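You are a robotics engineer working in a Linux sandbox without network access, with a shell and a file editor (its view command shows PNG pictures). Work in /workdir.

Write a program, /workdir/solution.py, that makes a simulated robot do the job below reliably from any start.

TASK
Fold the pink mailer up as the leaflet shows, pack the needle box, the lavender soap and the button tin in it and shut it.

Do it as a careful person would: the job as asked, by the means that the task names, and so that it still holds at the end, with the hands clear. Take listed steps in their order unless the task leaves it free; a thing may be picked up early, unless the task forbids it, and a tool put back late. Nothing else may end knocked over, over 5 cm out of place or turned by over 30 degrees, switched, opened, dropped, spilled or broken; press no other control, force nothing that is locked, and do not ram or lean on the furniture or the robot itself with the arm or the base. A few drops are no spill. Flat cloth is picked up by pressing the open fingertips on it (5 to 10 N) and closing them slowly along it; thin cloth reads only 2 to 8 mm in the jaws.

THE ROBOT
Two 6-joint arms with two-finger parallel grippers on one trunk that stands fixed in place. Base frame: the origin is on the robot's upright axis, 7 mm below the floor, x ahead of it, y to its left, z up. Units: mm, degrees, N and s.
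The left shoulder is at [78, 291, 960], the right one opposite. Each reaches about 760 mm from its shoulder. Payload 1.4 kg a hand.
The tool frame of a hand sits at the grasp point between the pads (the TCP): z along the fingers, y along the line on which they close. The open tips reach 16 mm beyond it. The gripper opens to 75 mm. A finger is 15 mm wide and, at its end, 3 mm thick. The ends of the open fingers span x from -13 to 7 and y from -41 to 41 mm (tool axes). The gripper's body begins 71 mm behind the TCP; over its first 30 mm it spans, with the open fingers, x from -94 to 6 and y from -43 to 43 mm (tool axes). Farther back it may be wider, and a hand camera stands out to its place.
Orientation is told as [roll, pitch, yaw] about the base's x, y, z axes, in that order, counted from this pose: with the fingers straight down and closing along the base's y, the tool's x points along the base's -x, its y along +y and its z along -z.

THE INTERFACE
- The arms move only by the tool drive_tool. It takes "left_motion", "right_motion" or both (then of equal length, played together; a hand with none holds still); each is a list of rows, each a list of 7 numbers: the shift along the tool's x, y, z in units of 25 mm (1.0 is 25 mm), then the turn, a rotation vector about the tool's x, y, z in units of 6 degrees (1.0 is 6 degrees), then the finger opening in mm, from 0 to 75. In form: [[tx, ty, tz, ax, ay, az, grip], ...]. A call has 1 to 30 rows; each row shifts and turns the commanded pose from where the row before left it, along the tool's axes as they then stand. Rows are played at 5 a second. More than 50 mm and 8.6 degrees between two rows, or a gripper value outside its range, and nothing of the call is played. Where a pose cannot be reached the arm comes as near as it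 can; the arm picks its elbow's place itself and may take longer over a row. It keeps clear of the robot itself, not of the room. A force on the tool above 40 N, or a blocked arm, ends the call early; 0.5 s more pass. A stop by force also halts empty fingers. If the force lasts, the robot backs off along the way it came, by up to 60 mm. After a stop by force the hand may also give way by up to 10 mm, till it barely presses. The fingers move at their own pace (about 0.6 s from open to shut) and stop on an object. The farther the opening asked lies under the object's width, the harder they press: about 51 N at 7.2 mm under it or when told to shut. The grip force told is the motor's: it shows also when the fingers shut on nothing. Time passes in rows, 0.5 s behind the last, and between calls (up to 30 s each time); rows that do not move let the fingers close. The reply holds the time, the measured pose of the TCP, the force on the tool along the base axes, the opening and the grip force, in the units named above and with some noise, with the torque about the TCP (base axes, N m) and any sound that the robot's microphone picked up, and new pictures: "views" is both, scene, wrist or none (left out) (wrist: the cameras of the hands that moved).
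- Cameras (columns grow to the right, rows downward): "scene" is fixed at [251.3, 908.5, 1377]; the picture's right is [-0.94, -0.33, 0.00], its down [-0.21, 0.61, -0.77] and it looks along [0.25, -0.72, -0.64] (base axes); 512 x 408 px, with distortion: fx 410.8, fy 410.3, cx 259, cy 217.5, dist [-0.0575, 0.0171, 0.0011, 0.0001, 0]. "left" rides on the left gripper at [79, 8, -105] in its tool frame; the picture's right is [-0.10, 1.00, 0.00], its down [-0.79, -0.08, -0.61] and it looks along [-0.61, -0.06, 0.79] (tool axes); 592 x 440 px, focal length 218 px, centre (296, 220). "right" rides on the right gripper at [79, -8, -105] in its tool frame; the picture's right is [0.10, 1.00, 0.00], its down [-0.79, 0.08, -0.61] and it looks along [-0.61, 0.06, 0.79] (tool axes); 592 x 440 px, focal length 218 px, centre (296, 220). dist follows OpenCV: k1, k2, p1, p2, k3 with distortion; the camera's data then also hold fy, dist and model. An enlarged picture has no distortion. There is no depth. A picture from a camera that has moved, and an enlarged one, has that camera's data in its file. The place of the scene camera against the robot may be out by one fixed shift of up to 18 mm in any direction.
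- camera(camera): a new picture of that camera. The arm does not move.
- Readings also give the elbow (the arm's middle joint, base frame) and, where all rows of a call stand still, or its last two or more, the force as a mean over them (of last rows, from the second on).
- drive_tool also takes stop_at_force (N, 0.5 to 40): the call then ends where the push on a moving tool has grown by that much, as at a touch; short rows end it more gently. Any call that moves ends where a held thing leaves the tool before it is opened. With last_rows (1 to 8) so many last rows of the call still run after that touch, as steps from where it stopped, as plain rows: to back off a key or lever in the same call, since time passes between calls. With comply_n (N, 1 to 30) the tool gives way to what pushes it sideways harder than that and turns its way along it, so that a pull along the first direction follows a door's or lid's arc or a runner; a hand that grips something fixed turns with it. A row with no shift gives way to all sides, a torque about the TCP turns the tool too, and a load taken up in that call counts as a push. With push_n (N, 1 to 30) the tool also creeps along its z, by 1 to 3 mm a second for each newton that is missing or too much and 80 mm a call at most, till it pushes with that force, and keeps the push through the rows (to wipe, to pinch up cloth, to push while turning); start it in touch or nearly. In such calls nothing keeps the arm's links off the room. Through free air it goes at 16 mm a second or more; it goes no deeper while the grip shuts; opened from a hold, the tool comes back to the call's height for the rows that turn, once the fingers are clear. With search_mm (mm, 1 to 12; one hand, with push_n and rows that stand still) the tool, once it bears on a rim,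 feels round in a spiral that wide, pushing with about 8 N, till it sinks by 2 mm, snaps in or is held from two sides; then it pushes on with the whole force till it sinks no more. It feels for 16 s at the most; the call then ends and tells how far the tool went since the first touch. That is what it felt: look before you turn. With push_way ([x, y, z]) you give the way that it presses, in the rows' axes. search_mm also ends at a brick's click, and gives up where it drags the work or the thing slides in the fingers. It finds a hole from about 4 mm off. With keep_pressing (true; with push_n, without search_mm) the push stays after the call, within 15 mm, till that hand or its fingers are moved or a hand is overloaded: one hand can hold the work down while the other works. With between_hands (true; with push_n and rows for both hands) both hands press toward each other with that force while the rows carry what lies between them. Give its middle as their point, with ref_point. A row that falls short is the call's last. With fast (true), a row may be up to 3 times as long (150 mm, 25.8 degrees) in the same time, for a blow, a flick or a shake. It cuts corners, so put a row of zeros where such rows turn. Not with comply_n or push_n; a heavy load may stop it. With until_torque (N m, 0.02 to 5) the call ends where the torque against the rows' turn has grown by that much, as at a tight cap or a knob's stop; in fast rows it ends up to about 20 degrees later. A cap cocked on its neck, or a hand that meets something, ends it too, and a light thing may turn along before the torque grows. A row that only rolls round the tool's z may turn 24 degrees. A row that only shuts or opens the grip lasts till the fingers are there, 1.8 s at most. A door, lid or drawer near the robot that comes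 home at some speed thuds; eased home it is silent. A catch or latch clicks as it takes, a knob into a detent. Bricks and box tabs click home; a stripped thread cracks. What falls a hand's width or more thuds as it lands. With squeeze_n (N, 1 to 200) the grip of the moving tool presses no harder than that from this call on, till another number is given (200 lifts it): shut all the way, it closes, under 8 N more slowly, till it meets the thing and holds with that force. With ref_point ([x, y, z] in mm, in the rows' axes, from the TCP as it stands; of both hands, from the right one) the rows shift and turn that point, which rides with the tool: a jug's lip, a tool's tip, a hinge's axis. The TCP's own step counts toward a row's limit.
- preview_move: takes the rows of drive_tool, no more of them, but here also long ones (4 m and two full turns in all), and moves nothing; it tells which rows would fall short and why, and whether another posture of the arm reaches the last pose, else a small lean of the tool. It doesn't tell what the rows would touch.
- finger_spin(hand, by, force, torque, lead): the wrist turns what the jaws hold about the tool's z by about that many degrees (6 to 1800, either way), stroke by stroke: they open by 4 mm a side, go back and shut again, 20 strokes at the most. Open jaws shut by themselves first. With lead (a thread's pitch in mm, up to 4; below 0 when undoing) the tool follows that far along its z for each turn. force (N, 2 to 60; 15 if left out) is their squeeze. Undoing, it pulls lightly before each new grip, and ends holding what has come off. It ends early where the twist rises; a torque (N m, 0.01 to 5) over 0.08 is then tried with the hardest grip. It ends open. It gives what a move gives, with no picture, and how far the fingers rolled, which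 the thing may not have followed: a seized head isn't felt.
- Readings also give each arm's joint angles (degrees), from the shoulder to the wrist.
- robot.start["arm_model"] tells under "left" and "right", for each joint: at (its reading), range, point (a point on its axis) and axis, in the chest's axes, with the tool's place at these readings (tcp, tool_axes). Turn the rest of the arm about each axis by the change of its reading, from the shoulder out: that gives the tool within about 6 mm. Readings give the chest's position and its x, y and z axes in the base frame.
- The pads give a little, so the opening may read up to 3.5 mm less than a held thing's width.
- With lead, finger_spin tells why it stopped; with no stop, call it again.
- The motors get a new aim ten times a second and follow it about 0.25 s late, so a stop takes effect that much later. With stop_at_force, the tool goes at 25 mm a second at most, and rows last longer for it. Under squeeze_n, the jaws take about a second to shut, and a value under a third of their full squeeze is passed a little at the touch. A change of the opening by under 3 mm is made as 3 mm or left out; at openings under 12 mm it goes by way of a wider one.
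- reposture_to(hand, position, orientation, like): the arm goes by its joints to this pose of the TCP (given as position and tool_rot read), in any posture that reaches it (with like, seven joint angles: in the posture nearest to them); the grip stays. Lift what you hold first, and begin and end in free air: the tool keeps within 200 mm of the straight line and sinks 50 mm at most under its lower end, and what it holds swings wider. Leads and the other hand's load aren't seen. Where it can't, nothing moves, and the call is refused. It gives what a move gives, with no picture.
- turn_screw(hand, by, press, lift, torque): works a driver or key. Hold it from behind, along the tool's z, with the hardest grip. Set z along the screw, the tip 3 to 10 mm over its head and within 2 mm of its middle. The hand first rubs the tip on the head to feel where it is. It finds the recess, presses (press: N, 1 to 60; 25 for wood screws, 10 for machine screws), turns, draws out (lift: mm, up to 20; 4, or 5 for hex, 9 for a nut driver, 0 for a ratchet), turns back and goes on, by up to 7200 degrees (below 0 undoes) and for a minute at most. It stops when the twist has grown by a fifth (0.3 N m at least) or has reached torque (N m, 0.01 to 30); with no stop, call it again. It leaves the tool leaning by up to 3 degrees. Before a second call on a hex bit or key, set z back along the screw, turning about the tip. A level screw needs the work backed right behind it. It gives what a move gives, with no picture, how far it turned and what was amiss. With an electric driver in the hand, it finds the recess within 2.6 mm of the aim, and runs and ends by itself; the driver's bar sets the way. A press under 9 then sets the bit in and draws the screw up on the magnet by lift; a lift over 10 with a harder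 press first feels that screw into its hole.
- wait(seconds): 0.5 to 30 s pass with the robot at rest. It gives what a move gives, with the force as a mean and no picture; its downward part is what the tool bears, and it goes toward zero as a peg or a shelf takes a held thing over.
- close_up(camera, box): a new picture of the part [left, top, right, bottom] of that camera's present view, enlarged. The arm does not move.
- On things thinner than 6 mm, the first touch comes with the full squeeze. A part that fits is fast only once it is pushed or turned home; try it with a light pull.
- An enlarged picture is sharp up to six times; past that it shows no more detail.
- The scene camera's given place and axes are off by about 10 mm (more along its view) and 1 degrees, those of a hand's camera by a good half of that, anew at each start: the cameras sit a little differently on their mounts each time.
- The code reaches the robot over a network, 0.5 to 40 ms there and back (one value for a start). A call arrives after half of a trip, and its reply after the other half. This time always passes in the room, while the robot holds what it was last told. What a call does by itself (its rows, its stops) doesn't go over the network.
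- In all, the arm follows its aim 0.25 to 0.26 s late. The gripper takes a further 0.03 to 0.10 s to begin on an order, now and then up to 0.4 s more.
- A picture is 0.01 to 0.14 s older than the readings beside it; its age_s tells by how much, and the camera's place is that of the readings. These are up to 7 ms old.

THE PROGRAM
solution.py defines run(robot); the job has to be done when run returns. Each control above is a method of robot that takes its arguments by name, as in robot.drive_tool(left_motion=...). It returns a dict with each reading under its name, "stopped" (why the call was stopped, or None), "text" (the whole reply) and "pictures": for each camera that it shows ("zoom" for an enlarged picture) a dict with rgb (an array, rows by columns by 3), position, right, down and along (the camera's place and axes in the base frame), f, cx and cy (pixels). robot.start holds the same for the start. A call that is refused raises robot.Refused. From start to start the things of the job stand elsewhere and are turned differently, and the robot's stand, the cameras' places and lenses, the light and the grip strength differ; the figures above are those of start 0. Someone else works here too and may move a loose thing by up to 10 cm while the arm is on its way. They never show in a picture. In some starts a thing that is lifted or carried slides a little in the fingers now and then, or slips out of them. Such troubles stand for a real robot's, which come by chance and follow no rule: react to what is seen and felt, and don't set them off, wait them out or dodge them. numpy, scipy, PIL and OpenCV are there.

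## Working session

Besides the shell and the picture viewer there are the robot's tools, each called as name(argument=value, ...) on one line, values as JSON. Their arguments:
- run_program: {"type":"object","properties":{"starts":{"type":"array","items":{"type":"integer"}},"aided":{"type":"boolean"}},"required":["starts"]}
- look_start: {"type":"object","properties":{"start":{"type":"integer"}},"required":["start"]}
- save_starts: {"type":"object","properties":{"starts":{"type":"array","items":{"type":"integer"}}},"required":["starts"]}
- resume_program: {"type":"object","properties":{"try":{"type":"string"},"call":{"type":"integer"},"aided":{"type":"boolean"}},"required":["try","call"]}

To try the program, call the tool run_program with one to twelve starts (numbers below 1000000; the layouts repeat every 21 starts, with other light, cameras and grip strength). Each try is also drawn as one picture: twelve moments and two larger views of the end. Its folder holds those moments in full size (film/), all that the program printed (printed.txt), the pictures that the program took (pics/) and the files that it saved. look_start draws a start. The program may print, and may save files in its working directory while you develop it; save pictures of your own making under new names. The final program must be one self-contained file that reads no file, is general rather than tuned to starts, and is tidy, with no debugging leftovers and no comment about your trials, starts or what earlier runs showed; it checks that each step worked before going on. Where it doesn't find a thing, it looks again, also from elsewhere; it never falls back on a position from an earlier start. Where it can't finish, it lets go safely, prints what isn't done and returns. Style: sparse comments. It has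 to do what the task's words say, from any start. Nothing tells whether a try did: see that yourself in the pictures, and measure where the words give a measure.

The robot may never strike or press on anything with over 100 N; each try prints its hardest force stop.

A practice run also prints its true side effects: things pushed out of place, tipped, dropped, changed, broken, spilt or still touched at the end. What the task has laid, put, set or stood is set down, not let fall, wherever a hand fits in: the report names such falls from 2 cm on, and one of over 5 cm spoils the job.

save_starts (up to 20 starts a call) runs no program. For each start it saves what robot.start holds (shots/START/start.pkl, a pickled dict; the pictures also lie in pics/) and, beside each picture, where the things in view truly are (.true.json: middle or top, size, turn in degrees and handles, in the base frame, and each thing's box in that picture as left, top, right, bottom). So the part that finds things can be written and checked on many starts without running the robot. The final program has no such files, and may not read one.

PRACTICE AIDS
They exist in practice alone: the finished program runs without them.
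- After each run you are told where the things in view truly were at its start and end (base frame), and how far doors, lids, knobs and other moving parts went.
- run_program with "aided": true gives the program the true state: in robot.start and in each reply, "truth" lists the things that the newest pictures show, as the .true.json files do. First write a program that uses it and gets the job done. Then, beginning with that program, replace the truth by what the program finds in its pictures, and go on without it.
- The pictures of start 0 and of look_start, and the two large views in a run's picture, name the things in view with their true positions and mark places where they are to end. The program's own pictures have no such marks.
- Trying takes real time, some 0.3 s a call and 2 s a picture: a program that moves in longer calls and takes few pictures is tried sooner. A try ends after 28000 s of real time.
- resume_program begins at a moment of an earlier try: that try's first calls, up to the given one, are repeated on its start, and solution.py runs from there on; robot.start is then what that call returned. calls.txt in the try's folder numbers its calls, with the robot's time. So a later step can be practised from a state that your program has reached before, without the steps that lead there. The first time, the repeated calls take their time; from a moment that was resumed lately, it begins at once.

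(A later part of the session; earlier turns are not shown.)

```bash
cd /workdir && cat > /tmp/t.py <<'E'
exec(open('/workdir/exp/off.py').read())
np.set_printoptions(precision=2,suppress=True,linewidth=200)
n=17
r=_R();r.start=pickle.load(open(f'shots/{n}/start.pkl','rb'));r.Refused=Exception;rig=Rig(r);T=truth_of(n);t=T['pink mailer'];m=Mailer([*t['centre'],t['yaw'],0]+[0]*16)
print(m.pose)
for a in rig.arms: View(r.start['pictures'][a.side],rig,a)
g=table_grid(m.table,4);d=m.distance(g);ims=[]
for k in 'scene','left','right':
  for v in pic_views(f'runs/094_start{n}',rig,k)[:6]:
        px=v.project(g);tn=v.sample(px);c=v.clear(px)
        A=c&ndimage.binary_erosion(d<2,iterations=6);B=c&(d>25)&(d<70)&(tn[...,2]>4.4)&(tn[...,0]<.1)
        print(v.name,np.median(tn[A],0),np.median(tn[B],0))
        if v.name[:3] in('005','011','027','002','003','001'): ims.append(overlay(v,m))
grid(ims,3,scale=.8)
V=[pic_views(f'runs/094_start{n}',rig,k)[1] for k in('scene','left','right')]+[pic_views(f'runs/094_start{n}',rig,'scene')[2]]
b,s=find_blank(V,742);print(b.pose,s)
E
python3 /tmp/t.py
```

```text
[473. 138. -36.]
000_scene.png [0.36 0.22 5.37] [-0.07  0.3   5.39]
001_scene.png [0.36 0.22 5.37] [-0.07  0.3   5.39]
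005_scene.png [0.36 0.25 5.12] [-0.08  0.31  5.41]
006_scene.png [0.36 0.25 5.12] [-0.08  0.31  5.41]
037_scene.png [0.37 0.25 5.12] [-0.08  0.31  5.41]
041_scene.png [0.37 0.25 5.12] [-0.08  0.31  5.41]
000_left.png [0.36 0.21 5.39] [-0.08  0.29  5.38]
002_left.png [0.36 0.21 5.27] [-0.08  0.29  5.26]
008_left.png [0.37 0.22 5.3 ] [-0.08  0.29  5.32]
011_left.png [0.37 0.21 5.19] [-0.09  0.32  5.16]
013_left.png [0.39 0.23 5.09] [-0.09  0.3   5.26]
016_left.png [0.36 0.21 5.3 ] [-0.08  0.29  5.3 ]
000_right.png [0.14 0.23 5.34] [-0.05  0.14  5.24]
003_right.png [0.14 0.23 5.28] [-0.04  0.14  5.17]
023_right.png [0.35 0.23 5.24] [-0.09  0.31  5.32]
027_right.png [0.35 0.23 5.19] [-0.1   0.31  5.26]
030_right.png [0.35 0.22 5.27] [-0.1   0.31  5.23]
034_right.png [0.36 0.23 5.27] [-0.09  0.31  5.38]
[552. 202. -36.] 0.7504540501271341
```

View /workdir/v/a.png

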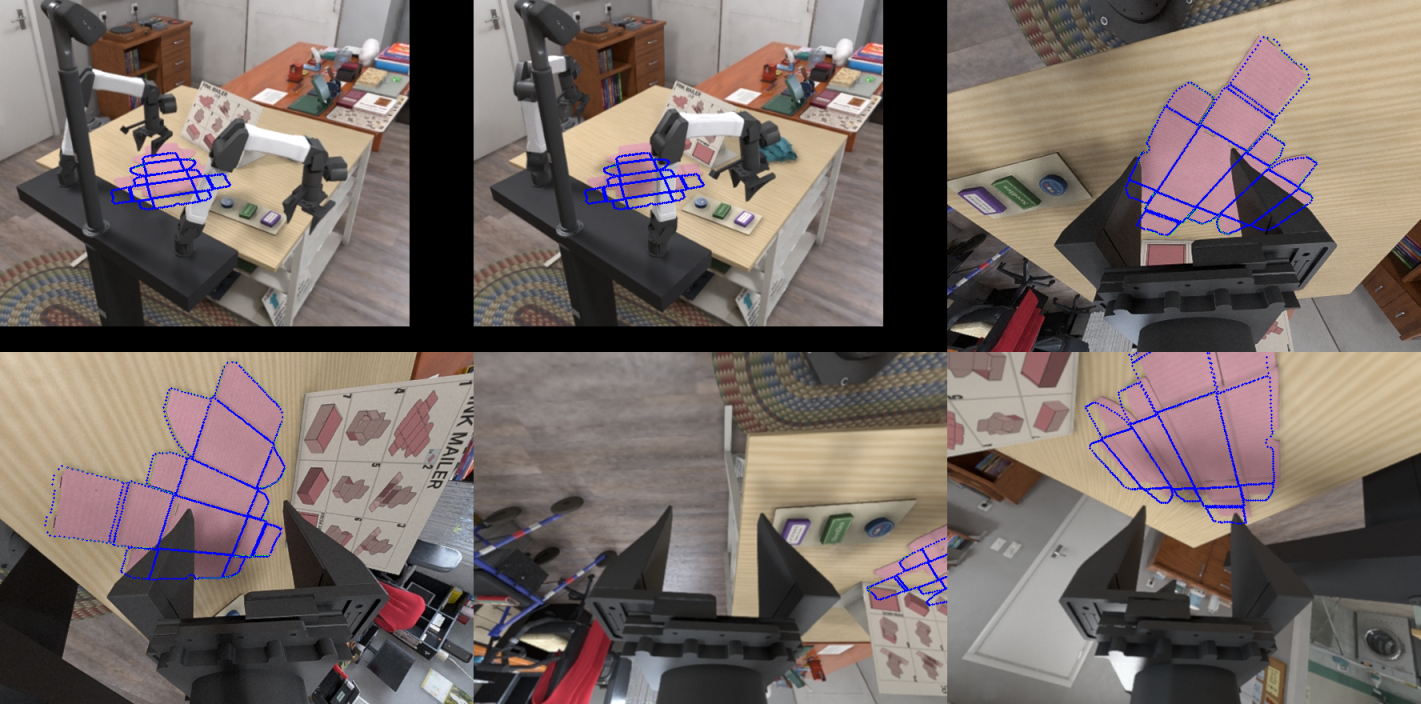

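```bash
cd /workdir && grep -h -A1 "pack" runs/094_start12/log.txt runs/094_start7/log.txt | cut -c1-170; cat > /tmp/t.py <<'E'
exec(open('/workdir/exp/lays.py').read())
np.set_printoptions(precision=2,suppress=True,linewidth=200)
ims=[]
for f,(x,y) in (('039',(283,196)),('045',(329,91)),('053',(351,72))):
    im=cv2.imread(f'runs/094_start6/pics/{f}_right.png');ims.append(cv2.resize(im[y-30:y+30,x-40:x+40],None,fx=7,fy=7,interpolation=0));print(im[y,x],im[y,x+22],im[y+22,x])
for s in 12,7:
    F=sorted(glob.glob(f'runs/094_start{s}/over*.views'));print(F)
    for f in F[:3] if s==12 else F[-3:]:
        n=int(f[-10:-6]);st=max(k for k in (int(os.path.basename(x)[:-6]) for x in glob.glob(f'runs/094_start{s}/*.state')) if k<n)
        H=fake_job(f'094_start{s}/{st}');v=load_views(H.rig,f)[0];im=v.rgb[...,::-1].copy();th=H.things[s==7]
        im[cv2.Canny(th.colour(*np.moveaxis(v.tones,2,0)).astype(np.uint8)*255,1,2)>0]=(0,0,255);ims.append(im)
grid(ims,3,scale=.8)
E
python3 /tmp/t.py
```

```text
>> pack needle box plan 2 right TROUBLE the needle box is not where it was
== 446 
>> pack needle box plan 2 right TROUBLE the needle box is not where it was
== 463 
>> pack needle box    best pose None -4 29
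plan 2 right TROUBLE the needle box is not where it was
--
>> pack needle box    best pose None -4 29
plan 2 right TROUBLE the needle box is not where it was
--
Stopped: pack keeps failing. Not done: packing the needle box, packing the lavender soap, packing the button tin, shutting the mailer
DONE
--
>> pack needle box TROUBLE the needle box is not to be seen
== 556 
>> pack needle box    best pose [395 110 -90] 21 6
   shift [395. 110. -90.] 1 left
--
>> pack lavender soap    best pose [ 350  -70 -100] 29 10
   shift [ 350.  -25. -100.] 1 left
--
>> pack lavender soap    best pose None 21 29
plan 27 left TROUBLE the lavender soap is not where it was
--
>> pack lavender soap    best pose [ 365  -55 -115] 29 16
   shift [ 365.  -55. -115.] 1 right
--
>> pack lavender soap    best pose None 18 29
plan 24 left   off [13.9  4.2  1.6] -2 TROUBLE the left hand does not reach [649. -25. 763.]
--
Stopped: pack keeps failing. Not done: packing the lavender soap, packing the button tin, shutting the mailer
DONE
[241 247 255] [157 193 217] [147 188 221]
[202 205 234] [144 191 227] [167 205 230]
[251 254 254] [139 185 222] [150 183 207]
['runs/094_start12/over0438.views', 'runs/094_start12/over0455.views', 'runs/094_start12/over0473.views', 'runs/094_start12/over0490.views']
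['runs/094_start7/over0584.views', 'runs/094_start7/over0638.views', 'runs/094_start7/over0656.views', 'runs/094_start7/over0693.views']
```

View /workdir/v/a.png

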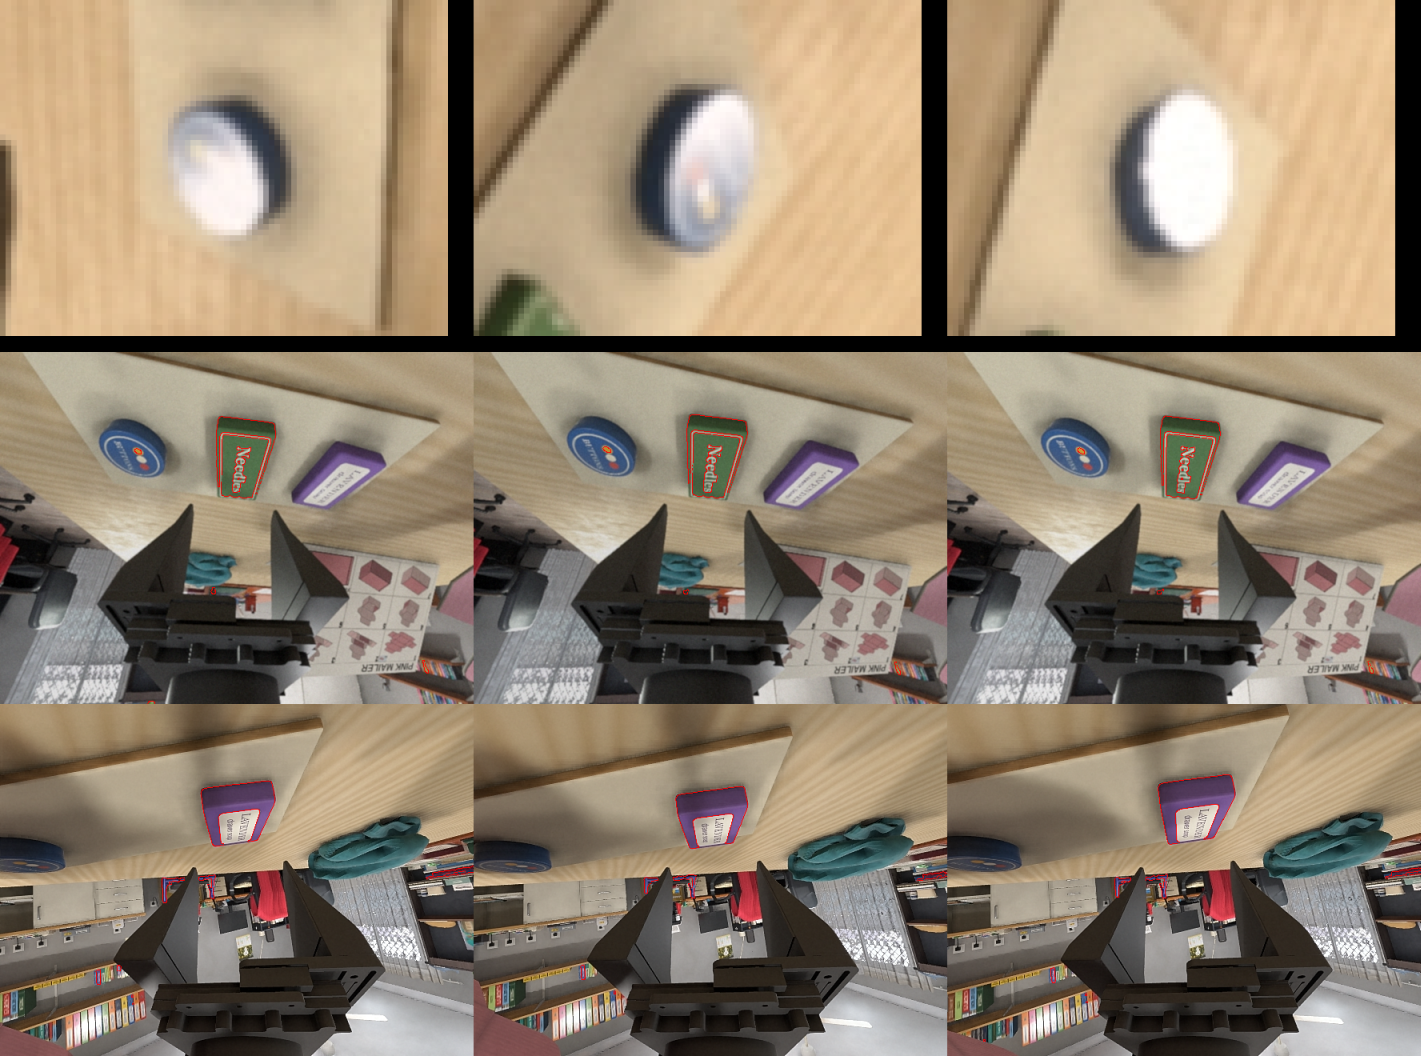

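```bash
cd /workdir && cat > exp/overs.py <<'E'
exec(open('/workdir/exp/lays.py').read())
def state_before(d,n): return max(k for k in (int(os.path.basename(x)[:-6]) for x in glob.glob(f'{d}/*.state')) if k<n)
_std=np.std
for f in sorted(glob.glob(f'runs/{sys.argv[1]}_start*/over*.views')):
    d=os.path.dirname(f);n=int(f[-10:-6]);H=fake_job(f'{d[5:]}/{state_before(d,n)}');v=load_views(H.rig,f)[0];T=pickle.load(open(f[:-5]+'pkl','rb'))['T']
    th=next(x for x in H.things if not x.packed)
    if th.name not in T: continue
    t=T[th.name];th.middle=c=to_own(H,t['centre']);E=[]
    np.std=lambda e:(E.append(_std(e)),_std(e))[1]
    ok=real_locate(th,[v],25)
    print(d[5:],n,th.name[0],ok,np.round(E,1),'lim',round(1+v.f[0]/np.linalg.norm(c-v.eye),1),'err',th.middle-c,round((th.yaw-t['yaw']-H.truth[2]+90)%180-90),'z',round(c[2]-H.table.height,1),'slant',round(angle_to(unit(c-v.eye),-Z)))
E
sed -i 's/^locate=outline_of=lambda \*a:True/real_locate,real_outline=locate,outline_of\nlocate=outline_of=lambda *a:True/' exp/sim.py; sed -i '2i outline_of=real_outline' exp/overs.py; python3 exp/overs.py 094
```

```text
094_start12 438 n False [2.9] lim 2.2 err [0. 0. 0.] 1 z 16.4 slant 44
094_start12 455 n False [3.2] lim 2.2 err [0. 0. 0.] 1 z 16.4 slant 43
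094_start12 473 n False [3.1] lim 2.2 err [0. 0. 0.] 2 z 16.4 slant 44
094_start12 490 n False [2.7] lim 2.2 err [0. 0. 0.] 1 z 16.4 slant 44
094_start3 442 n True [0.7 0.6] lim 2.1 err [ 1.4  0.3 -0.8] 0 z 15.4 slant 45
094_start3 488 l True [1.3 1. ] lim 2.2 err [ 8.9 -3.9 -1.2] 0 z 16.4 slant 49
094_start3 524 b True [1.  0.9] lim 2.1 err [ 1.8 -8.5 -0.6] 12 z 16.4 slant 27
094_start7 584 n True [1.5 1.3] lim 2.2 err [ 1.8 -8.5 -0.7] 1 z 15.4 slant 44
094_start7 638 l True [1.7 1. ] lim 2.4 err [15.8 -5.9  1.7] -1 z 16.4 slant 61
094_start7 656 l False [2.4] lim 2.3 err [0. 0. 0.] -2 z 16.4 slant 61
094_start7 693 l True [1.6 0.9] lim 2.4 err [17.3 -0.3  1.8] -1 z 16.4 slant 61
```

```bash
cd /workdir && grep -h "put " runs/09[0-4]_start*/log.txt runs/08[7-9]_start*/log.txt | cut -c1-150; cat > /tmp/t.py <<'E'
exec(open('/workdir/exp/overs.py').read().split('_std=')[0])
ims=[]
for tag in 'held','above','after':
  for f in sorted(glob.glob(f'runs/094_start3/{tag}*.views')):
    d=os.path.dirname(f);n=int(f[-10:-6]);H=fake_job(f'{d[5:]}/{state_before(d,n)}');v=load_views(H.rig,f)[0];ims.append(overlay(v,H.mailer))
grid(ims,3,scale=.8)
E
python3 /tmp/t.py
```

```text
>> pack needle box plan 2 right   off [ 0.7  3.6 -0.9] 0 held [-5.  1. -1.] above [ 5.  1. -1.] put [-56.   6.   9.] 1 0 == 466 
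plan 4 right   off [ 6.2 -1.6 -1.2] 1 held [ 7.  9. -3.] above [10.  5. -8.] put [50. -5. 10.] -2 0 TROUBLE row 13 (row 13: the arm would meet the oth
plan 17 right   off [-1.8 -5.4 -0.7] 45 held [ 6.  2. -4.] above [ 3. -1. -5.] put [ 0.  5. 18.] 43 22 == 545 
plan 4 right   off [ 2.6 -6.  -0.7] 0 held [ 2.  5. -7.] above [ 5.  5. -3.] put [-56.   4.   9.] -2 0 == 607 [420, 127, 740] y-77 
>> pack needle box plan 1 right   off [-2.5  3.4 -1. ] 0 put [-53.9   4.8   9. ] 0 0 == 460 
>> pack lavender soap plan 4 right   off [ 2.1  4.3 -0.9] -1 put [52.4  3.1 10. ] 0 0 == 489 
plan 8 right   off [ 7.6  2.4 -0.1] 15 put [ 0. -1. 10.] 65 0 == 546 
```

View /workdir/v/a.png

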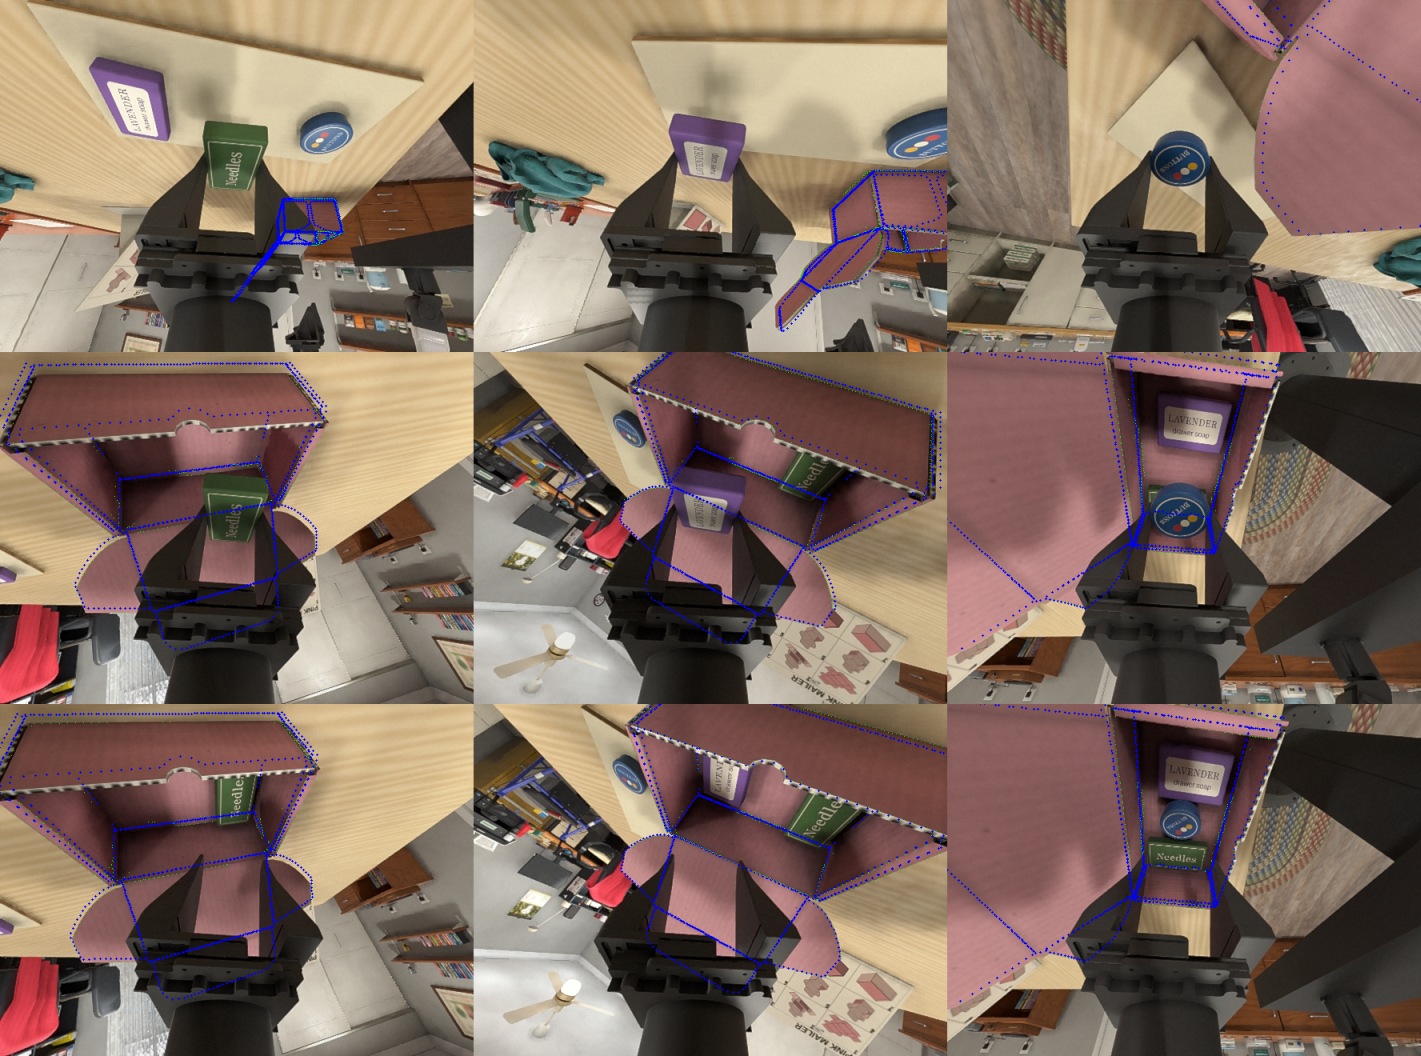

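```bash
cd /workdir && cat > /tmp/e.py <<'E'
exec(open('/workdir/exp/ed.py').read())
T='src/42_table.py'
between(T,'def outline_of(',None,'''def outlines_of(thing, view, within):
    """How far each patch of a thing's colour near its last place reaches in each direction of a picture."""
    pink, warm, bright = np.moveaxis(view.tones, 2, 0)
    coloured, glare = thing.colour(pink, warm, bright), (pink - warm > -0.1) & (pink < 0.2) & (bright > 4.4)
    outlines = []
    for mask in coloured, ndimage.binary_propagation(coloured, mask=ndimage.binary_closing(coloured | glare)):
        mask = cv2.morphologyEx(mask.astype(np.uint8), cv2.MORPH_CLOSE, np.ones((5, 5)))
        for contour in cv2.findContours(mask, cv2.RETR_EXTERNAL, cv2.CHAIN_APPROX_SIMPLE)[0]:
            pixels = cv2.convexHull(contour)[:, 0]
            ground = view.ground(pixels, thing.middle[2])
            share = cv2.contourArea(ground[:, :2].astype(np.float32)) / thing.size[:2].prod()
            if 0.45 < share < 2.4 and np.linalg.norm(ground.mean(0) - thing.middle) < within and view.within(pixels).all():
                outlines.append((pixels @ COMPASS).max(0) + BLUR)
    return outlines


def locate(thing, views, within, lean=np.eye(3)):
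    """Fit a thing's place to the pictures that show it whole and near its last place; returns whether any did."""
    def fit(*outlines):
        def errors(values):
            corners = values[:3] + thing.corners @ (lean @ turn(Z * values[3])).T
            return np.concatenate([(view.project(corners) @ COMPASS).max(0) - reach for view, reach in outlines])

        view, reach = outlines[0]
        fits = [np.r_[view.ground(COMPASS @ reach / 12, thing.middle[2]), yaw] for yaw in range(0, 180, 15)]
        values = prior = min(fits, key=lambda each: abs(errors(each)).sum())
        for _ in range(4):
            values = improve(errors, values, prior, vec(30, 30, ZS, 0 if thing.round else 30), 1.0)[0]
        return np.sqrt(np.mean(errors(values) ** 2)) / (1.2 + 1.5 * view.f[0] / np.linalg.norm(values[:3] - view.eye)), values

    best = []
    for view in views:
        misfits = [(fit((view, outline))[0], tuple(outline)) for outline in outlines_of(thing, view, within)]
        best += [(view, vec(*outline)) for misfit, outline in sorted(misfits)[:1] if misfit < 1]
        LOG.append([round(m[0], 2) for m in misfits])
    if best:
        values = fit(*best)[1]
        thing.middle, thing.yaw = values[:3], values[3]
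    return bool(best)


BLUR,ZS,LOG=1.6,4,[]
''')
sub('src/30_model.py','pink < -0.38','pink < -0.32')
E
python3 /tmp/e.py; sed -i 's/outline_of/outlines_of/g' exp/sim.py exp/overs.py src/70_job.py; ./build.sh exp/full.py; cat > exp/overs.py <<'E'
exec(open('/workdir/exp/lays.py').read())
outlines_of=real_outline
def state_before(d,n): return max(k for k in (int(os.path.basename(x)[:-6]) for x in glob.glob(f'{d}/*.state')) if k<n)
_std=0
for f in sorted(glob.glob(f'runs/{sys.argv[1]}_start*/over*.views')):
    d=os.path.dirname(f);n=int(f[-10:-6]);H=fake_job(f'{d[5:]}/{state_before(d,n)}');v=load_views(H.rig,f)[0];T=pickle.load(open(f[:-5]+'pkl','rb'))['T']
    th=next(x for x in H.things if not x.packed)
    if th.name not in T: continue
    t=T[th.name];c=to_own(H,t['centre']);print(d[5:],n,th.name[0],'slant',round(angle_to(unit(c-v.eye),-Z)),end=' ');A=attitude(Z,c-v.eye)
    for BLUR,ZS in (1.6,1.5),(1.6,4),(.8,4),(0,4):
        th.middle=c;ok=real_locate(th,[v],30)
        print('|',min(LOG[-1]),((th.middle-c)@A).round(),round((th.yaw-t['yaw']-H.truth[2]+90)%180-90),end=' ')
    print()
E
python3 exp/overs.py '0[89]?'
```

```text
Traceback (most recent call last):
  File "/workdir/exp/overs.py", line 6, in <module>
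    d=os.path.dirname(f);n=int(f[-10:-6]);H=fake_job(f'{d[5:]}/{state_before(d,n)}');v=load_views(H.rig,f)[0];T=pickle.load(open(f[:-5]+'pkl','rb'))['T']
                                                                ~~~~~~~~~~~~^^^^^
  File "/workdir/exp/overs.py", line 3, in state_before
    def state_before(d,n): return max(k for k in (int(os.path.basename(x)[:-6]) for x in glob.glob(f'{d}/*.state')) if k<n)
                                  ~~~^^^^^^^^^^^^^^^^^^^^^^^^^^^^^^^^^^^^^^^^^^^^^^^^^^^^^^^^^^^^^^^^^^^^^^^^^^^^^^^^^^^^^^
  File "/workdir/exp/overs.py", line 3, in <genexpr>
    def state_before(d,n): return max(k for k in (int(os.path.basename(x)[:-6]) for x in glob.glob(f'{d}/*.state')) if k<n)
                                                 ^^^^^^^^^^^^^^^^^^^^^^^^^^^^^^^^^^^^^^^^^^^^^^^^^^^^^^^^^^^^^^^^^^
  File "/workdir/exp/overs.py", line 3, in <genexpr>
    def state_before(d,n): return max(k for k in (int(os.path.basename(x)[:-6]) for x in glob.glob(f'{d}/*.state')) if k<n)
                                                  ~~~^^^^^^^^^^^^^^^^^^^^^^^^^^
ValueError: invalid literal for int() with base 10: 'cal'
```

```bash
cd /workdir && sed -i "s#{d}/\*.state#{d}/[0-9]*.state#" exp/overs.py; ls runs/*/over*.views | wc -l; python3 exp/overs.py '094'
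```

```text
15
094_start12 438 n slant 44 | 0.57 [ 3. -4. -1.] 1 | 0.28 [ 5. -4. -5.] 1 | 0.3 [ 6. -4. -6.] 0 | 0.51 [ 7. -4. -6.] 0 
094_start12 455 n slant 43 | 0.65 [ 1. -4. -1.] 1 | 0.27 [ 3. -4. -6.] 1 | 0.33 [ 4. -4. -7.] 1 | 0.56 [ 5. -4. -6.] 0 
094_start12 473 n slant 44 | 0.82 [ 1. -3. -1.] 1 | 0.42 [ 3. -3. -5.] 0 | 0.59 [ 4. -3. -5.] 1 | 0.78 [ 5. -3. -6.] 1 
094_start12 490 n slant 44 | 0.64 [ 1. -4. -1.] 0 | 0.31 [ 3. -4. -5.] 0 | 0.35 [ 5. -4. -6.] 0 | 0.58 [ 5. -4. -6.] 0 
094_start3 442 n slant 45 | 0.23 [ 0. -1. -1.] 0 | 0.2 [ 1. -1. -2.] 0 | 0.19 [ 2. -1. -4.] 0 | 0.21 [ 4. -1. -6.] 0 
094_start3 488 l slant 49 | 0.25 [ -1. -10.  -1.] 0 | 0.21 [  2. -10.  -4.] 0 | 0.22 [  1. -10.  -3.] 0 | 0.22 [  3. -10.  -5.] 0 
094_start3 524 b slant 27 | 0.21 [ 7. -3.  0.] -18 | 0.21 [ 6. -3.  0.] -18 | 0.24 [ 8. -3. -3.] 87 | 0.34 [10. -3. -5.] 42 
094_start7 584 n slant 44 | 0.35 [ 7. -6. -1.] 0 | 0.23 [ 8. -6. -3.] -1 | 0.24 [10. -6. -5.] 0 | 0.37 [11. -6. -6.] 0 
094_start7 638 l slant 61 | 0.43 [14.  9.  2.] -1 | 0.23 [12.  9.  4.] 0 | 0.21 [14.  9.  2.] 0 | 0.21 [16.  9.  1.] 0 
094_start7 656 l slant 61 | 0.8 [17.  8.  1.] -4 | 0.24 [8. 8. 7.] 0 | 0.24 [10.  8.  6.] 0 | 0.25 [13.  8.  5.] 0 
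094_start7 693 l slant 61 | 0.36 [11. 13.  2.] -1 | 0.2 [ 9. 13.  3.] 0 | 0.2 [11. 13.  2.] 0 | 0.21 [13. 14.  1.] 0 
```

```bash
cd /workdir && cat > exp/aboves.py <<'E'
exec(open('/workdir/exp/overs.py').read().split('_std=')[0])
for f in sorted(glob.glob(f'runs/{sys.argv[1]}_start*/above*.views')):
    d=os.path.dirname(f);n=int(f[-10:-6]);H=fake_job(f'{d[5:]}/{state_before(d,n)}');v=load_views(H.rig,f)[0]
    hv=load_views(H.rig,max(x for x in glob.glob(d+'/held*.views') if int(x[-10:-6])<n))[0]
    T=pickle.load(open(min(x for x in glob.glob(d+'/after*.pkl') if int(x[-8:-4])>n),'rb'))['T'];M=Mailer([*T['pink mailer']['centre'],T['pink mailer']['yaw'],0]+[0]*16)
    th=next(x for x in H.things if not x.packed);lean=v.hand[1]@hv.hand[1].T;th.middle=c=v.hand[0]+lean@(5*Z);m=H.mailer
    ok=real_locate(th,[v],25,lean);o=(th.middle-c)@m.axes;s=(fitted([v],m,[1.5]*16).at(*th.slot,0)-m.at(*th.slot,0))@m.axes
    print(d[5:],n,th.name[0],LOG[-1],'in hand',o,'box',s,'predicted',(o-s)[:2],'actual',M.local(vec(*T[th.name]['centre']))[:2]-th.slot)
E
python3 exp/aboves.py 094
cat > /tmp/t.py <<'E'
exec(open('/workdir/exp/off.py').read())
n=6
r=_R();r.start=pickle.load(open(f'shots/{n}/start.pkl','rb'));r.Refused=Exception;rig=Rig(r);T=truth_of(n)
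for a in rig.arms: View(r.start['pictures'][a.side],rig,a)
for v in pic_views(f'runs/094_start{n}',rig,'right')[6:15]:
  o=[]
  for th in things_to_pack():
    th.middle=c=vec(*T[th.name]['centre']);t0=time.time();locate(th,[v],60);o+=[LOG[-1],(th.middle-c).round()]
  print(v.name,*o,round(time.time()-t0,2))
E
python3 /tmp/t.py
```

```text
094_start3 453 n [np.float64(0.3), np.float64(0.3)] in hand [-2.   8.  -3.9] box [1.1 6.9 0. ] predicted [-3.1  1.1] actual [-0.2  0.9]
094_start3 499 l [np.float64(0.5), np.float64(0.55)] in hand [ 1.9 -2.6 -5.4] box [2.  2.7 0. ] predicted [-0.1 -5.3] actual [-3.1 -9.7]
094_start3 534 b [np.float64(0.34), np.float64(0.33)] in hand [-0.6 -0.4 -1. ] box [-3.9 -3.9  0. ] predicted [3.3 3.5] actual [2.7 5. ]
094_start7 594 n [np.float64(0.35), np.float64(0.32)] in hand [-1.   6.1 -2.7] box [3.1 5.4 0. ] predicted [-4.   0.7] actual [-0.1 -1.4]
039_right.png [np.float64(0.19), np.float64(0.19)] [12. 15.  1.] [np.float64(0.33), np.float64(0.55)] [16. 14. -2.] [np.float64(0.31)] [11. 20.  1.] 0.01
042_right.png [np.float64(0.24), np.float64(0.24)] [ 8. 11. -1.] [] [0. 0. 0.] [np.float64(0.36)] [ 6. 13.  2.] 0.01
045_right.png [np.float64(0.26), np.float64(0.26)] [22.  5.  0.] [np.float64(0.4), np.float64(0.59)] [29.  3. -1.] [np.float64(0.29)] [21.  7.  1.] 0.01
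049_right.png [np.float64(0.26), np.float64(0.26)] [11. 15. -1.] [np.float64(0.33), np.float64(0.5)] [16. 13. -2.] [np.float64(0.31)] [10. 17.  1.] 0.01
053_right.png [np.float64(0.38), np.float64(0.38)] [14. -1. -1.] [np.float64(0.57), np.float64(0.39)] [16. -0.  1.] [] [0. 0. 0.] 0.0
056_right.png [np.float64(4.29), np.float64(4.29)] [0. 0. 0.] [np.float64(0.37), np.float64(0.38)] [13.  7. -3.] [np.float64(1.01), np.float64(0.45)] [ 8. 11. -0.] 0.01
060_right.png [] [0. 0. 0.] [] [0. 0. 0.] [] [0. 0. 0.] 0.0
064_right.png [] [0. 0. 0.] [] [0. 0. 0.] [] [0. 0. 0.] 0.0
067_right.png [] [0. 0. 0.] [] [0. 0. 0.] [] [0. 0. 0.] 0.0
```

```bash
cd /workdir && cat >> /tmp/t.py <<'E'
ims=[]
for v in pic_views(f'runs/094_start{n}',rig,'right')[6:15]:
  if v.name[:3] in('042','053','056'):
    x,y=v.project(vec(*T['needle box']['centre'])).astype(int);im=v.rgb[...,::-1].copy();m=im//3;p,w,b=np.moveaxis(v.tones,2,0);m[(p-w>-.1)&(p<.2)&(b>4.4)]=200
    for th,c in zip(things_to_pack(),((0,200,0),(200,0,200),(255,80,0))): m[th.colour(p,w,b)]=c
    ims+=[cv2.resize(np.pad(i,((99,99),(99,99),(0,0)))[y+9:y+189,x+9:x+189],None,fx=2.5,fy=2.5,interpolation=0) for i in(im,m)]
grid(ims[::2]+ims[1::2],3)
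E
python3 /tmp/t.py >/dev/null
```

```text
(no output)
```

View /workdir/v/a.png

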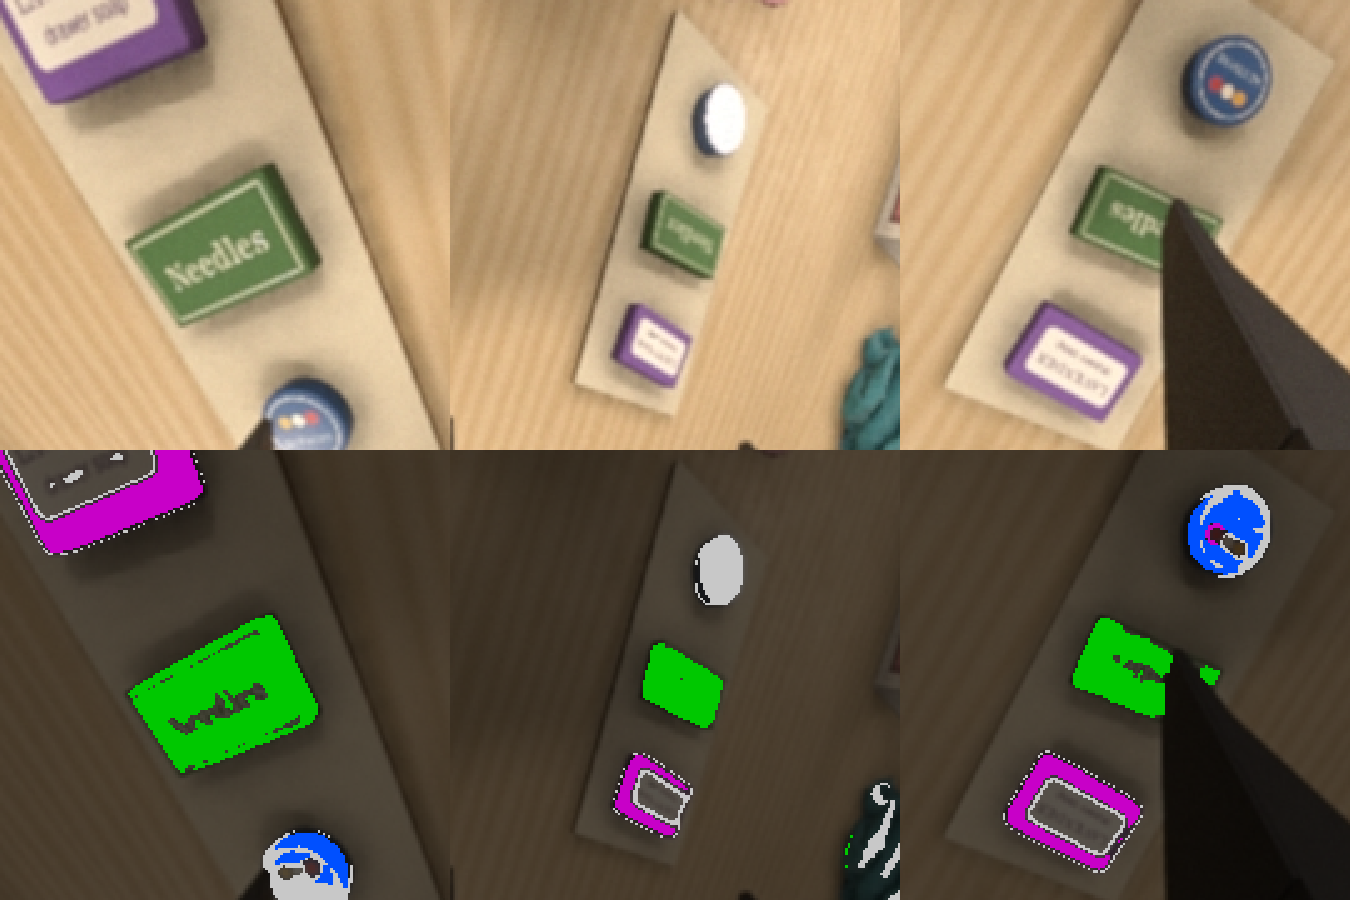

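```bash
cd /workdir && cat > /tmp/e.py <<'E'
exec(open('/workdir/exp/ed.py').read())
T='src/42_table.py'
sub(T,"""    outlines = []
    for mask in coloured, ndimage.binary_propagation(coloured, mask=ndimage.binary_closing(coloured | glare)):""","""    outlines, core = [], coloured | thing.round & (bright - warm > 5.5)
    for mask in coloured, ndimage.binary_propagation(core, mask=ndimage.binary_closing(coloured | glare)):""")
sub(T,"+ BLUR)","+ 1.6)");sub(T,"30, ZS,","30, 4,");sub(T,"        LOG.append([round(m[0], 2) for m in misfits])\n","");sub(T,"\n\nBLUR,ZS,LOG=1.6,4,[]\n","\n\n")
sub('src/30_model.py',"(warm < -0.18) & (abs(pink) < 0.25) & (bright - warm > 3.7)","(warm < -0.16) & (pink > -0.25) & (pink < 0.15 - 0.4 * warm) & (bright - warm > 3.7)")

V='src/40_vision.py'
sub(V,"""    prior = np.r_[blank.state[:4], np.zeros(30)]
""","""    def covered(values):
        apply(values)
        return cover(views[:1], blank)

    prior, glances = np.r_[blank.state[:4], np.zeros(30)], sorted(np.arange(-4, 4.1, 0.5), key=abs)
""")
sub(V,"""    values = prior
    for reach in (0, 40""","""    values = max((np.r_[prior[:7], views[0].told[1] @ (a, b, 0), prior[10:]] for a in glances for b in glances), key=covered)
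    for reach in (0, 40""")
sub(V,"flat blank's place to pictures of the blank.","flat blank's place to a scene picture and further ones.")

S='src/50_survey.py'
sub(S,'''def survey(rig, blank, things, count):
    """Calibrate both arms and all cameras on the flat blank, and chart the table round it."""''','''def survey(rig, guess, things, count):
    """Calibrate both arms and all cameras on the flat blank; returns it and a chart of the table round it."""''')
sub(S,"""lookouts(arm, blank.at(0, 60, 0), count))
""","""lookouts(arm, guess.at(0, 60, 0), count))
    blank = find_blank(views[1:], guess.centre[2])[0]
""")
sub(S,"            return table\n","            return blank, table\n")

J='src/70_job.py'
sub(J,"""            blank = blank or discover(rig)
            return Job(rig, blank, survey(rig, blank, things_to_pack(), count))""","""            return Job(rig, *survey(rig, blank or discover(rig), things_to_pack(), count))""")
between(J,"    def pick_up(","    def carry(",'''    def pick_up(self, arm, thing, over, grasp, *onward):
        """Look at a thing from close above and take it; returns the path from there on."""
        thing.middle, yaw = grasp['at'] + 5 * Z, thing.yaw
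        self.snap(arm, 'over')  # DEBUG
        if not locate(thing, [self.rig.view(arm)], 30) or not thing.round and abs(sin(thing.yaw - yaw)) > 0.15:
            raise Trouble(f'the {thing.name} is not where it was')
        print('  off', (thing.middle - grasp['at'] - 5 * Z).round(), round(thing.yaw - yaw), end=' ')  # DEBUG
        points = [dict(over, options=over['axes'][None]), dict(grasp, at=thing.middle - 5 * Z, hug=True), *onward]
        path = self.planner.stroke(arm, points)[1]
        if not path:
            raise Trouble(f'the hand does not reach the {thing.name}')
        self.rig.move(arm, dict(path[1], at=path[1]['at'] + 25 * Z), path[1])
        self.rig.settle(arm)
        self.rig.move(arm, dict(grip=0, rows=7), dict(over, grip=0), squeeze_n=20)
        self.snap(arm, 'held', thing)  # DEBUG
        return path[1:]

''')
between(J,"        self.find(thing)\n","    def fold_tuck(",'''        self.find(thing)
        if not self.mailer.contains(thing.middle):
            arm, path = self.prepare(recipe, vec(400, -20, -90), 17)
            grasp, above, down = self.pick_up(arm, thing, *path)
            self.carry(arm, thing, above)
            self.set_down(arm, thing, above, down, above['axes'] @ grasp['axes'].T)
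        thing.packed = True
        self.look()

''')
sub(J,"    def pack(self, thing):",'''    def set_down(self, arm, thing, above, down, turned):
        """Set a thing into its slot, as the hand's own camera sees both."""
        self.snap(arm, 'above', thing)  # DEBUG
        view, across = self.rig.view(arm), above['axes'][:, 1]
        thing.middle = due = arm.tip + 5 * turned[:, 2]
        locate(thing, [view], 30, turned)
        slip = np.cross(across, np.cross(thing.middle - due, across))
        drift = fitted([view], self.mailer, [1.5] * len(CREASES)).at(*thing.slot, 0) - self.mailer.at(*thing.slot, 0)
        print('slip', (slip @ self.mailer.axes).round(), 'drift', (drift @ self.mailer.axes).round(), end=' ')  # DEBUG
        down = dict(down, at=down['at'] + (np.clip(drift, -7, 7) - slip) * [1, 1, 0])
        self.rig.move(arm, dict(down, at=0.75 * down['at'] + 0.25 * above['at'], grip=0))
        self.rig.settle(arm)
        self.rig.move(arm, dict(down, grip=0, step=6), dict(rows=2), dict(down, rows=4))
        self.rig.move(arm, dict(at=above['at'], step=14))
        self.snap(arm, 'after', thing)  # DEBUG
        thing.middle = self.mailer.at(*thing.slot, 10)
        if not outlines_of(thing, self.rig.view(arm), 30):
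            raise Trouble(f'the {thing.name} is not seen in the mailer')

    def pack(self, thing):''')
sub(J,'''        self.attempt(self.arrange, lid_prying, crosswise(self.mailer), EASY - 6)
''','''        for _ in range(3):
            if self.attempt(self.arrange, lid_prying, crosswise(self.mailer), EASY - 6):
                break
''')
sub(J,"""            attempts[task] += 1
""","""            self.planner.caution *= bool(self.failures)
            attempts[task] += 1
""")
sub('src/60_work.py',"""                self.recover()
                step,""","""                self.planner.caution += 8 * ('would meet' in str(trouble))
                self.recover()
                step,""")
E
python3 /tmp/e.py; grep -n "hug" src/*.py | cut -c1-160; sed -n '/^class Mailer/,/^class Thing/p' src/30_model.py; cat runs/094_start14/log.txt | cut -c1-150 | head -30
```

```text
src/45_plan.py:112:        shapes = [] if 'hug' in point else [point['shape'], *point.get('later', ())]
src/55_strokes.py:107:                hug=True, grip=0, push=-force * Z, step=6, rows=4)
src/70_job.py:222:        points = [dict(over, options=over['axes'][None]), dict(grasp, at=thing.middle - 5 * Z, hug=True), *onward]
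class Mailer:
    """Where the mailer is and how far each crease is folded."""

    def __init__(self, state):
        self.state = np.array(state, float)  # x, y, z, yaw, roll about the front crease, the creases

    @property
    def centre(self):
        return self.state[:3].copy()

    @property
    def table(self):
        return self.state[2] - CARD / 2

    @property
    def yaw(self):
        return self.state[3]

    @property
    def pose(self):
        return self.state[[0, 1, 3]]

    @property
    def axes(self):
        return turn(Z * self.yaw)

    def __getitem__(self, crease):
        return self.state[5 + CREASES.index(crease)]

    def __setitem__(self, crease, angle):
        self.state[5 + CREASES.index(crease)] = angle

    def folded(self, angles):
        copy = Mailer(self.state)
        for crease, angle in angles.items():
            copy[crease] = angle
        return copy

    def moved(self, x, y, yaw):
        return Mailer([x, y, self.state[2], yaw, *self.state[4:]])

    def rolled(self, side):
        """Whether a side has caught: else its outer wall would have sprung back."""
        return self['outer', side] > 78

    def latched(self):
        """The angles of the creases that the rolled sides hold fast."""
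        return {crease: 89 if crease in ('front', 'back') else 90
                for side in (-1, 1) if self.rolled(side) for crease in ('front', 'back', *side_panels(side))}

    def tipped(self, angle):
        """The mailer with its front wall flat on the table and all the rest raised about that crease."""
        copy = self.folded({'front': angle})
        copy.state[4] = angle
        return copy

    def at(self, u, v, w):
        return self.centre + self.axes @ vec(u, v, w)

    def way(self, u, v, w=0):
        return self.axes @ vec(u, v, w)

    def local(self, point):
        return (point - self.centre) @ self.axes

    def contains(self, point):
        return (abs(self.local(point)) < [HALF_LENGTH, HALF_DEPTH, HEIGHT]).all()

    def placements(self):
        return placements(*self.state)

    def on(self, panel, u, v, w=0):
        """Where a point of the flat blank is now, and its panel's axes."""
        turns, shifts = self.placements()
        i = NAMES.index(panel)
        return shifts[i] + turns[i] @ vec(u, v, w), turns[i]

    def cast(self, eye, rays):
        """How far along each ray the card is first met (inf where it is missed)."""
        turns, shifts = self.placements()
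        start, way = (eye - shifts)[:, None] @ turns, rays @ turns
        far = -start[..., 2] / (way[..., 2] + 1e-12)
        u, v = (np.clip((start[..., i] + way[..., i] * far) * 2 + 700.5, 0, 1399).astype(int) for i in (0, 1))
        return np.where((far > 0) & (CHART[v, u] == np.arange(len(NAMES))[:, None]), far, np.inf).min(0)

    def distance(self, points, skip=()):
        """How far points are from the card."""
        least = np.full(points.shape[:-1], 86, np.float32)
        for name, gaps, axes, shift in zip(NAMES, CHART_GAPS, *self.placements()):
            if name not in skip:
                height = abs(points @ axes[:, 2] - shift @ axes[:, 2])
                near = height < least
                u, v = np.clip((points[near] - shift) @ axes[:, :2] + 350.5, 0, 699).astype(int).T
                least[near] = np.minimum(least[near], np.hypot(gaps[v, u], height[near]))
        return least - CARD / 2


class Thing:
   calibrate 0.47 0.76
   bias [-7.1  2.8  0.7] -0.2 [323.9 328.8 745.7] y-72.2  things [-0.9  0.2 -1.6] -2 [-1.8 -1.   0.2] -3 [-0.3 -0.3  0. ] -82
== state 34 call 34
   best pose [365 230 -20] 18 2
   shift [283. 286. -43.] 20 left
TROUBLE row 18 (row 18: the arm would meet the robot's body; short by 5.0 mm and 1.0 degrees)
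== 45 [289, 268, 745] y-46  q0.15 ~ xy[-58.  33.] yaw-13.6 tuck=15(0) be-=50(0) fe+=-5(0) be+=25(0)
WRONG
   calibrate 0.62 0.69
   bias [-16.5   4.5  -1.3] 0.9 [272.5 272.5 743.7] y-45.1 o-=40 things [-1.  -1.2 -0.8] -1 [ 1.1 -2.6 -0.5] -4 [-1.1 -0.9  1.1] -8
== state 96 call 96
>> start_lid plan 19 left == 112 [284, 265, 745] y-43 lid=12
>> start_front plan 5 left == 129 [285, 265, 752] y-43 t7 front=7 back=7 ~ front=21(7) back=-1(7) fe-=70(0)
WRONG
>> start_front    best pose None 3 29
plan 9 left == 145  ~ front=21(7) back=0(7) fe-=70(0)
WRONG
>> start_front    best pose None 2 29
plan 8 left == 161 [284, 265, 751] y-43 t6  ~ front=18(7) back=0(6) fe-=70(0)
WRONG
>> start_front    best pose None 3 29
plan 9 left == 179 [284, 266, 749] y-43 t4 front=6 back=4 ~ front=13(6) fe-=65(0)
WRONG
Stopped: start_front keeps failing. Not done: folding the mailer up, packing the needle box, packing the lavender soap, packing the button tin, shutti
DONE
```

```bash
cd /workdir && python3 - <<'E'
exec(open('/workdir/exp/ed.py').read())
sub('src/70_job.py',"[dict(over, options=over['axes'][None]), dict(grasp, at=thing.middle - 5 * Z, hug=True), *onward]","[dict(over, options=over['axes'][None], wish=lambda _: 0), dict(grasp, at=thing.middle - 5 * Z), *onward]")
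E
./build.sh exp/full.py; cat > exp/looks.py <<'E'
# tracker regression: looks.py 'RUNGLOB' OUT
exec(open('/workdir/exp/off.py').read());real_follow=follow
_f=real_follow;exec(open('/workdir/exp/lays.py').read())
def load_look(f):
    d=os.path.dirname(f);n=int(f[-8:-4]);H=fake_job(f'{d[5:]}/{n}');return H,load_views(H.rig,f[:-3]+'views'),pickle.load(open(f,'rb'))
def one(f):
    H,V,L=load_look(f);m,q=_f(V,[Mailer(s) for s in L['shapes']],list(L['expected']));t=Mailer(L['true'])
    return f[5:].replace('_start',' ').replace('/look',' ')[:-4],round(q,2),diffs(m,t,9)
if __name__=='__main__' and len(sys.argv)>2:
    F=sorted(glob.glob(f'runs/{sys.argv[1]}/look*.pkl'));t0=time.time()
    with multiprocessing.get_context('fork').Pool(2) as P: R=P.map(one,F,4)
    open(sys.argv[2],'w').write(''.join(f"{a} q{q} {' '.join(d)}\n" for a,q,d in R if [x for x in d if x[:2]!='xy'] or q<.4))
    print(len(R),'looks',round(time.time()-t0),'s; q',np.mean([r[1] for r in R]).round(3),'crease errors',sum('=' in x for r in R for x in r[2]),'pose errors',sum('=' not in x for r in R for x in r[2]))
E
export OMP_NUM_THREADS=1; python3 exp/looks.py '094_start*' /tmp/a.txt; cat /tmp/a.txt
```

```text
203 looks 218 s; q 0.772 crease errors 33 pose errors 8
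094 1 0455 q0.14 xy[20.  3.] yaw7.5 fe-=2(74) w-=-17(1) o-=17(0) fe+=20(85) be+=1(79) i+=23(50)
094 1 0461 q0.36 xy[-10.  -4.] front=99(88) fe+=26(85) be+=91(79) o+=68(50) i+=25(80)
094 1 0468 q0.08 xy[-14.  -3.] fe-=24(74) be+=90(79) o+=90(50) i+=90(-4)
094 1 0525 q0.23 xy[11. -8.] yaw6.8 back=22(68) fe+=23(85) be+=-10(79) w+=-17(-0)
094 11 0320 q0.84 fe+=80(69)
094 11 0518 q0.81 fe+=24(86)
094 14 0045 q0.15 xy[-58.  33.] yaw-13.6 tuck=15(0) be-=50(0) be+=25(0)
094 14 0129 q0.63 front=21(7) fe-=70(0)
094 14 0145 q0.64 front=21(7) fe-=70(0)
094 14 0161 q0.64 front=18(7) fe-=70(0)
094 14 0179 q0.64 fe-=65(0)
094 3 0385 q0.69 tuck=8(-1)
094 3 0727 q0.68 tuck=102(92)
```

```bash
cd /workdir && cat > exp/lookv.py <<'E'
A=__import__('sys').argv[1:];__import__('sys').argv[1:]=[]
exec(open('/workdir/exp/looks.py').read());ims=[]
for a in A:
    r,s,n=a.split(',');H,V,L=load_look(f'runs/{r}_start{s}/look{int(n):04d}.pkl')
    for v in V:
        im=overlay(v,Mailer(L['est']));im[cv2.Canny(v.robot.astype(np.uint8)*255,1,2)>0]=(0,255,255);ims.append(cv2.resize(im,(int(440*im.shape[1]/im.shape[0]),440))[:,:592])
grid(ims,3,scale=.8)
E
python3 exp/lookv.py 094,1,455 094,14,129 094,14,45
```

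```text
(no output)
```

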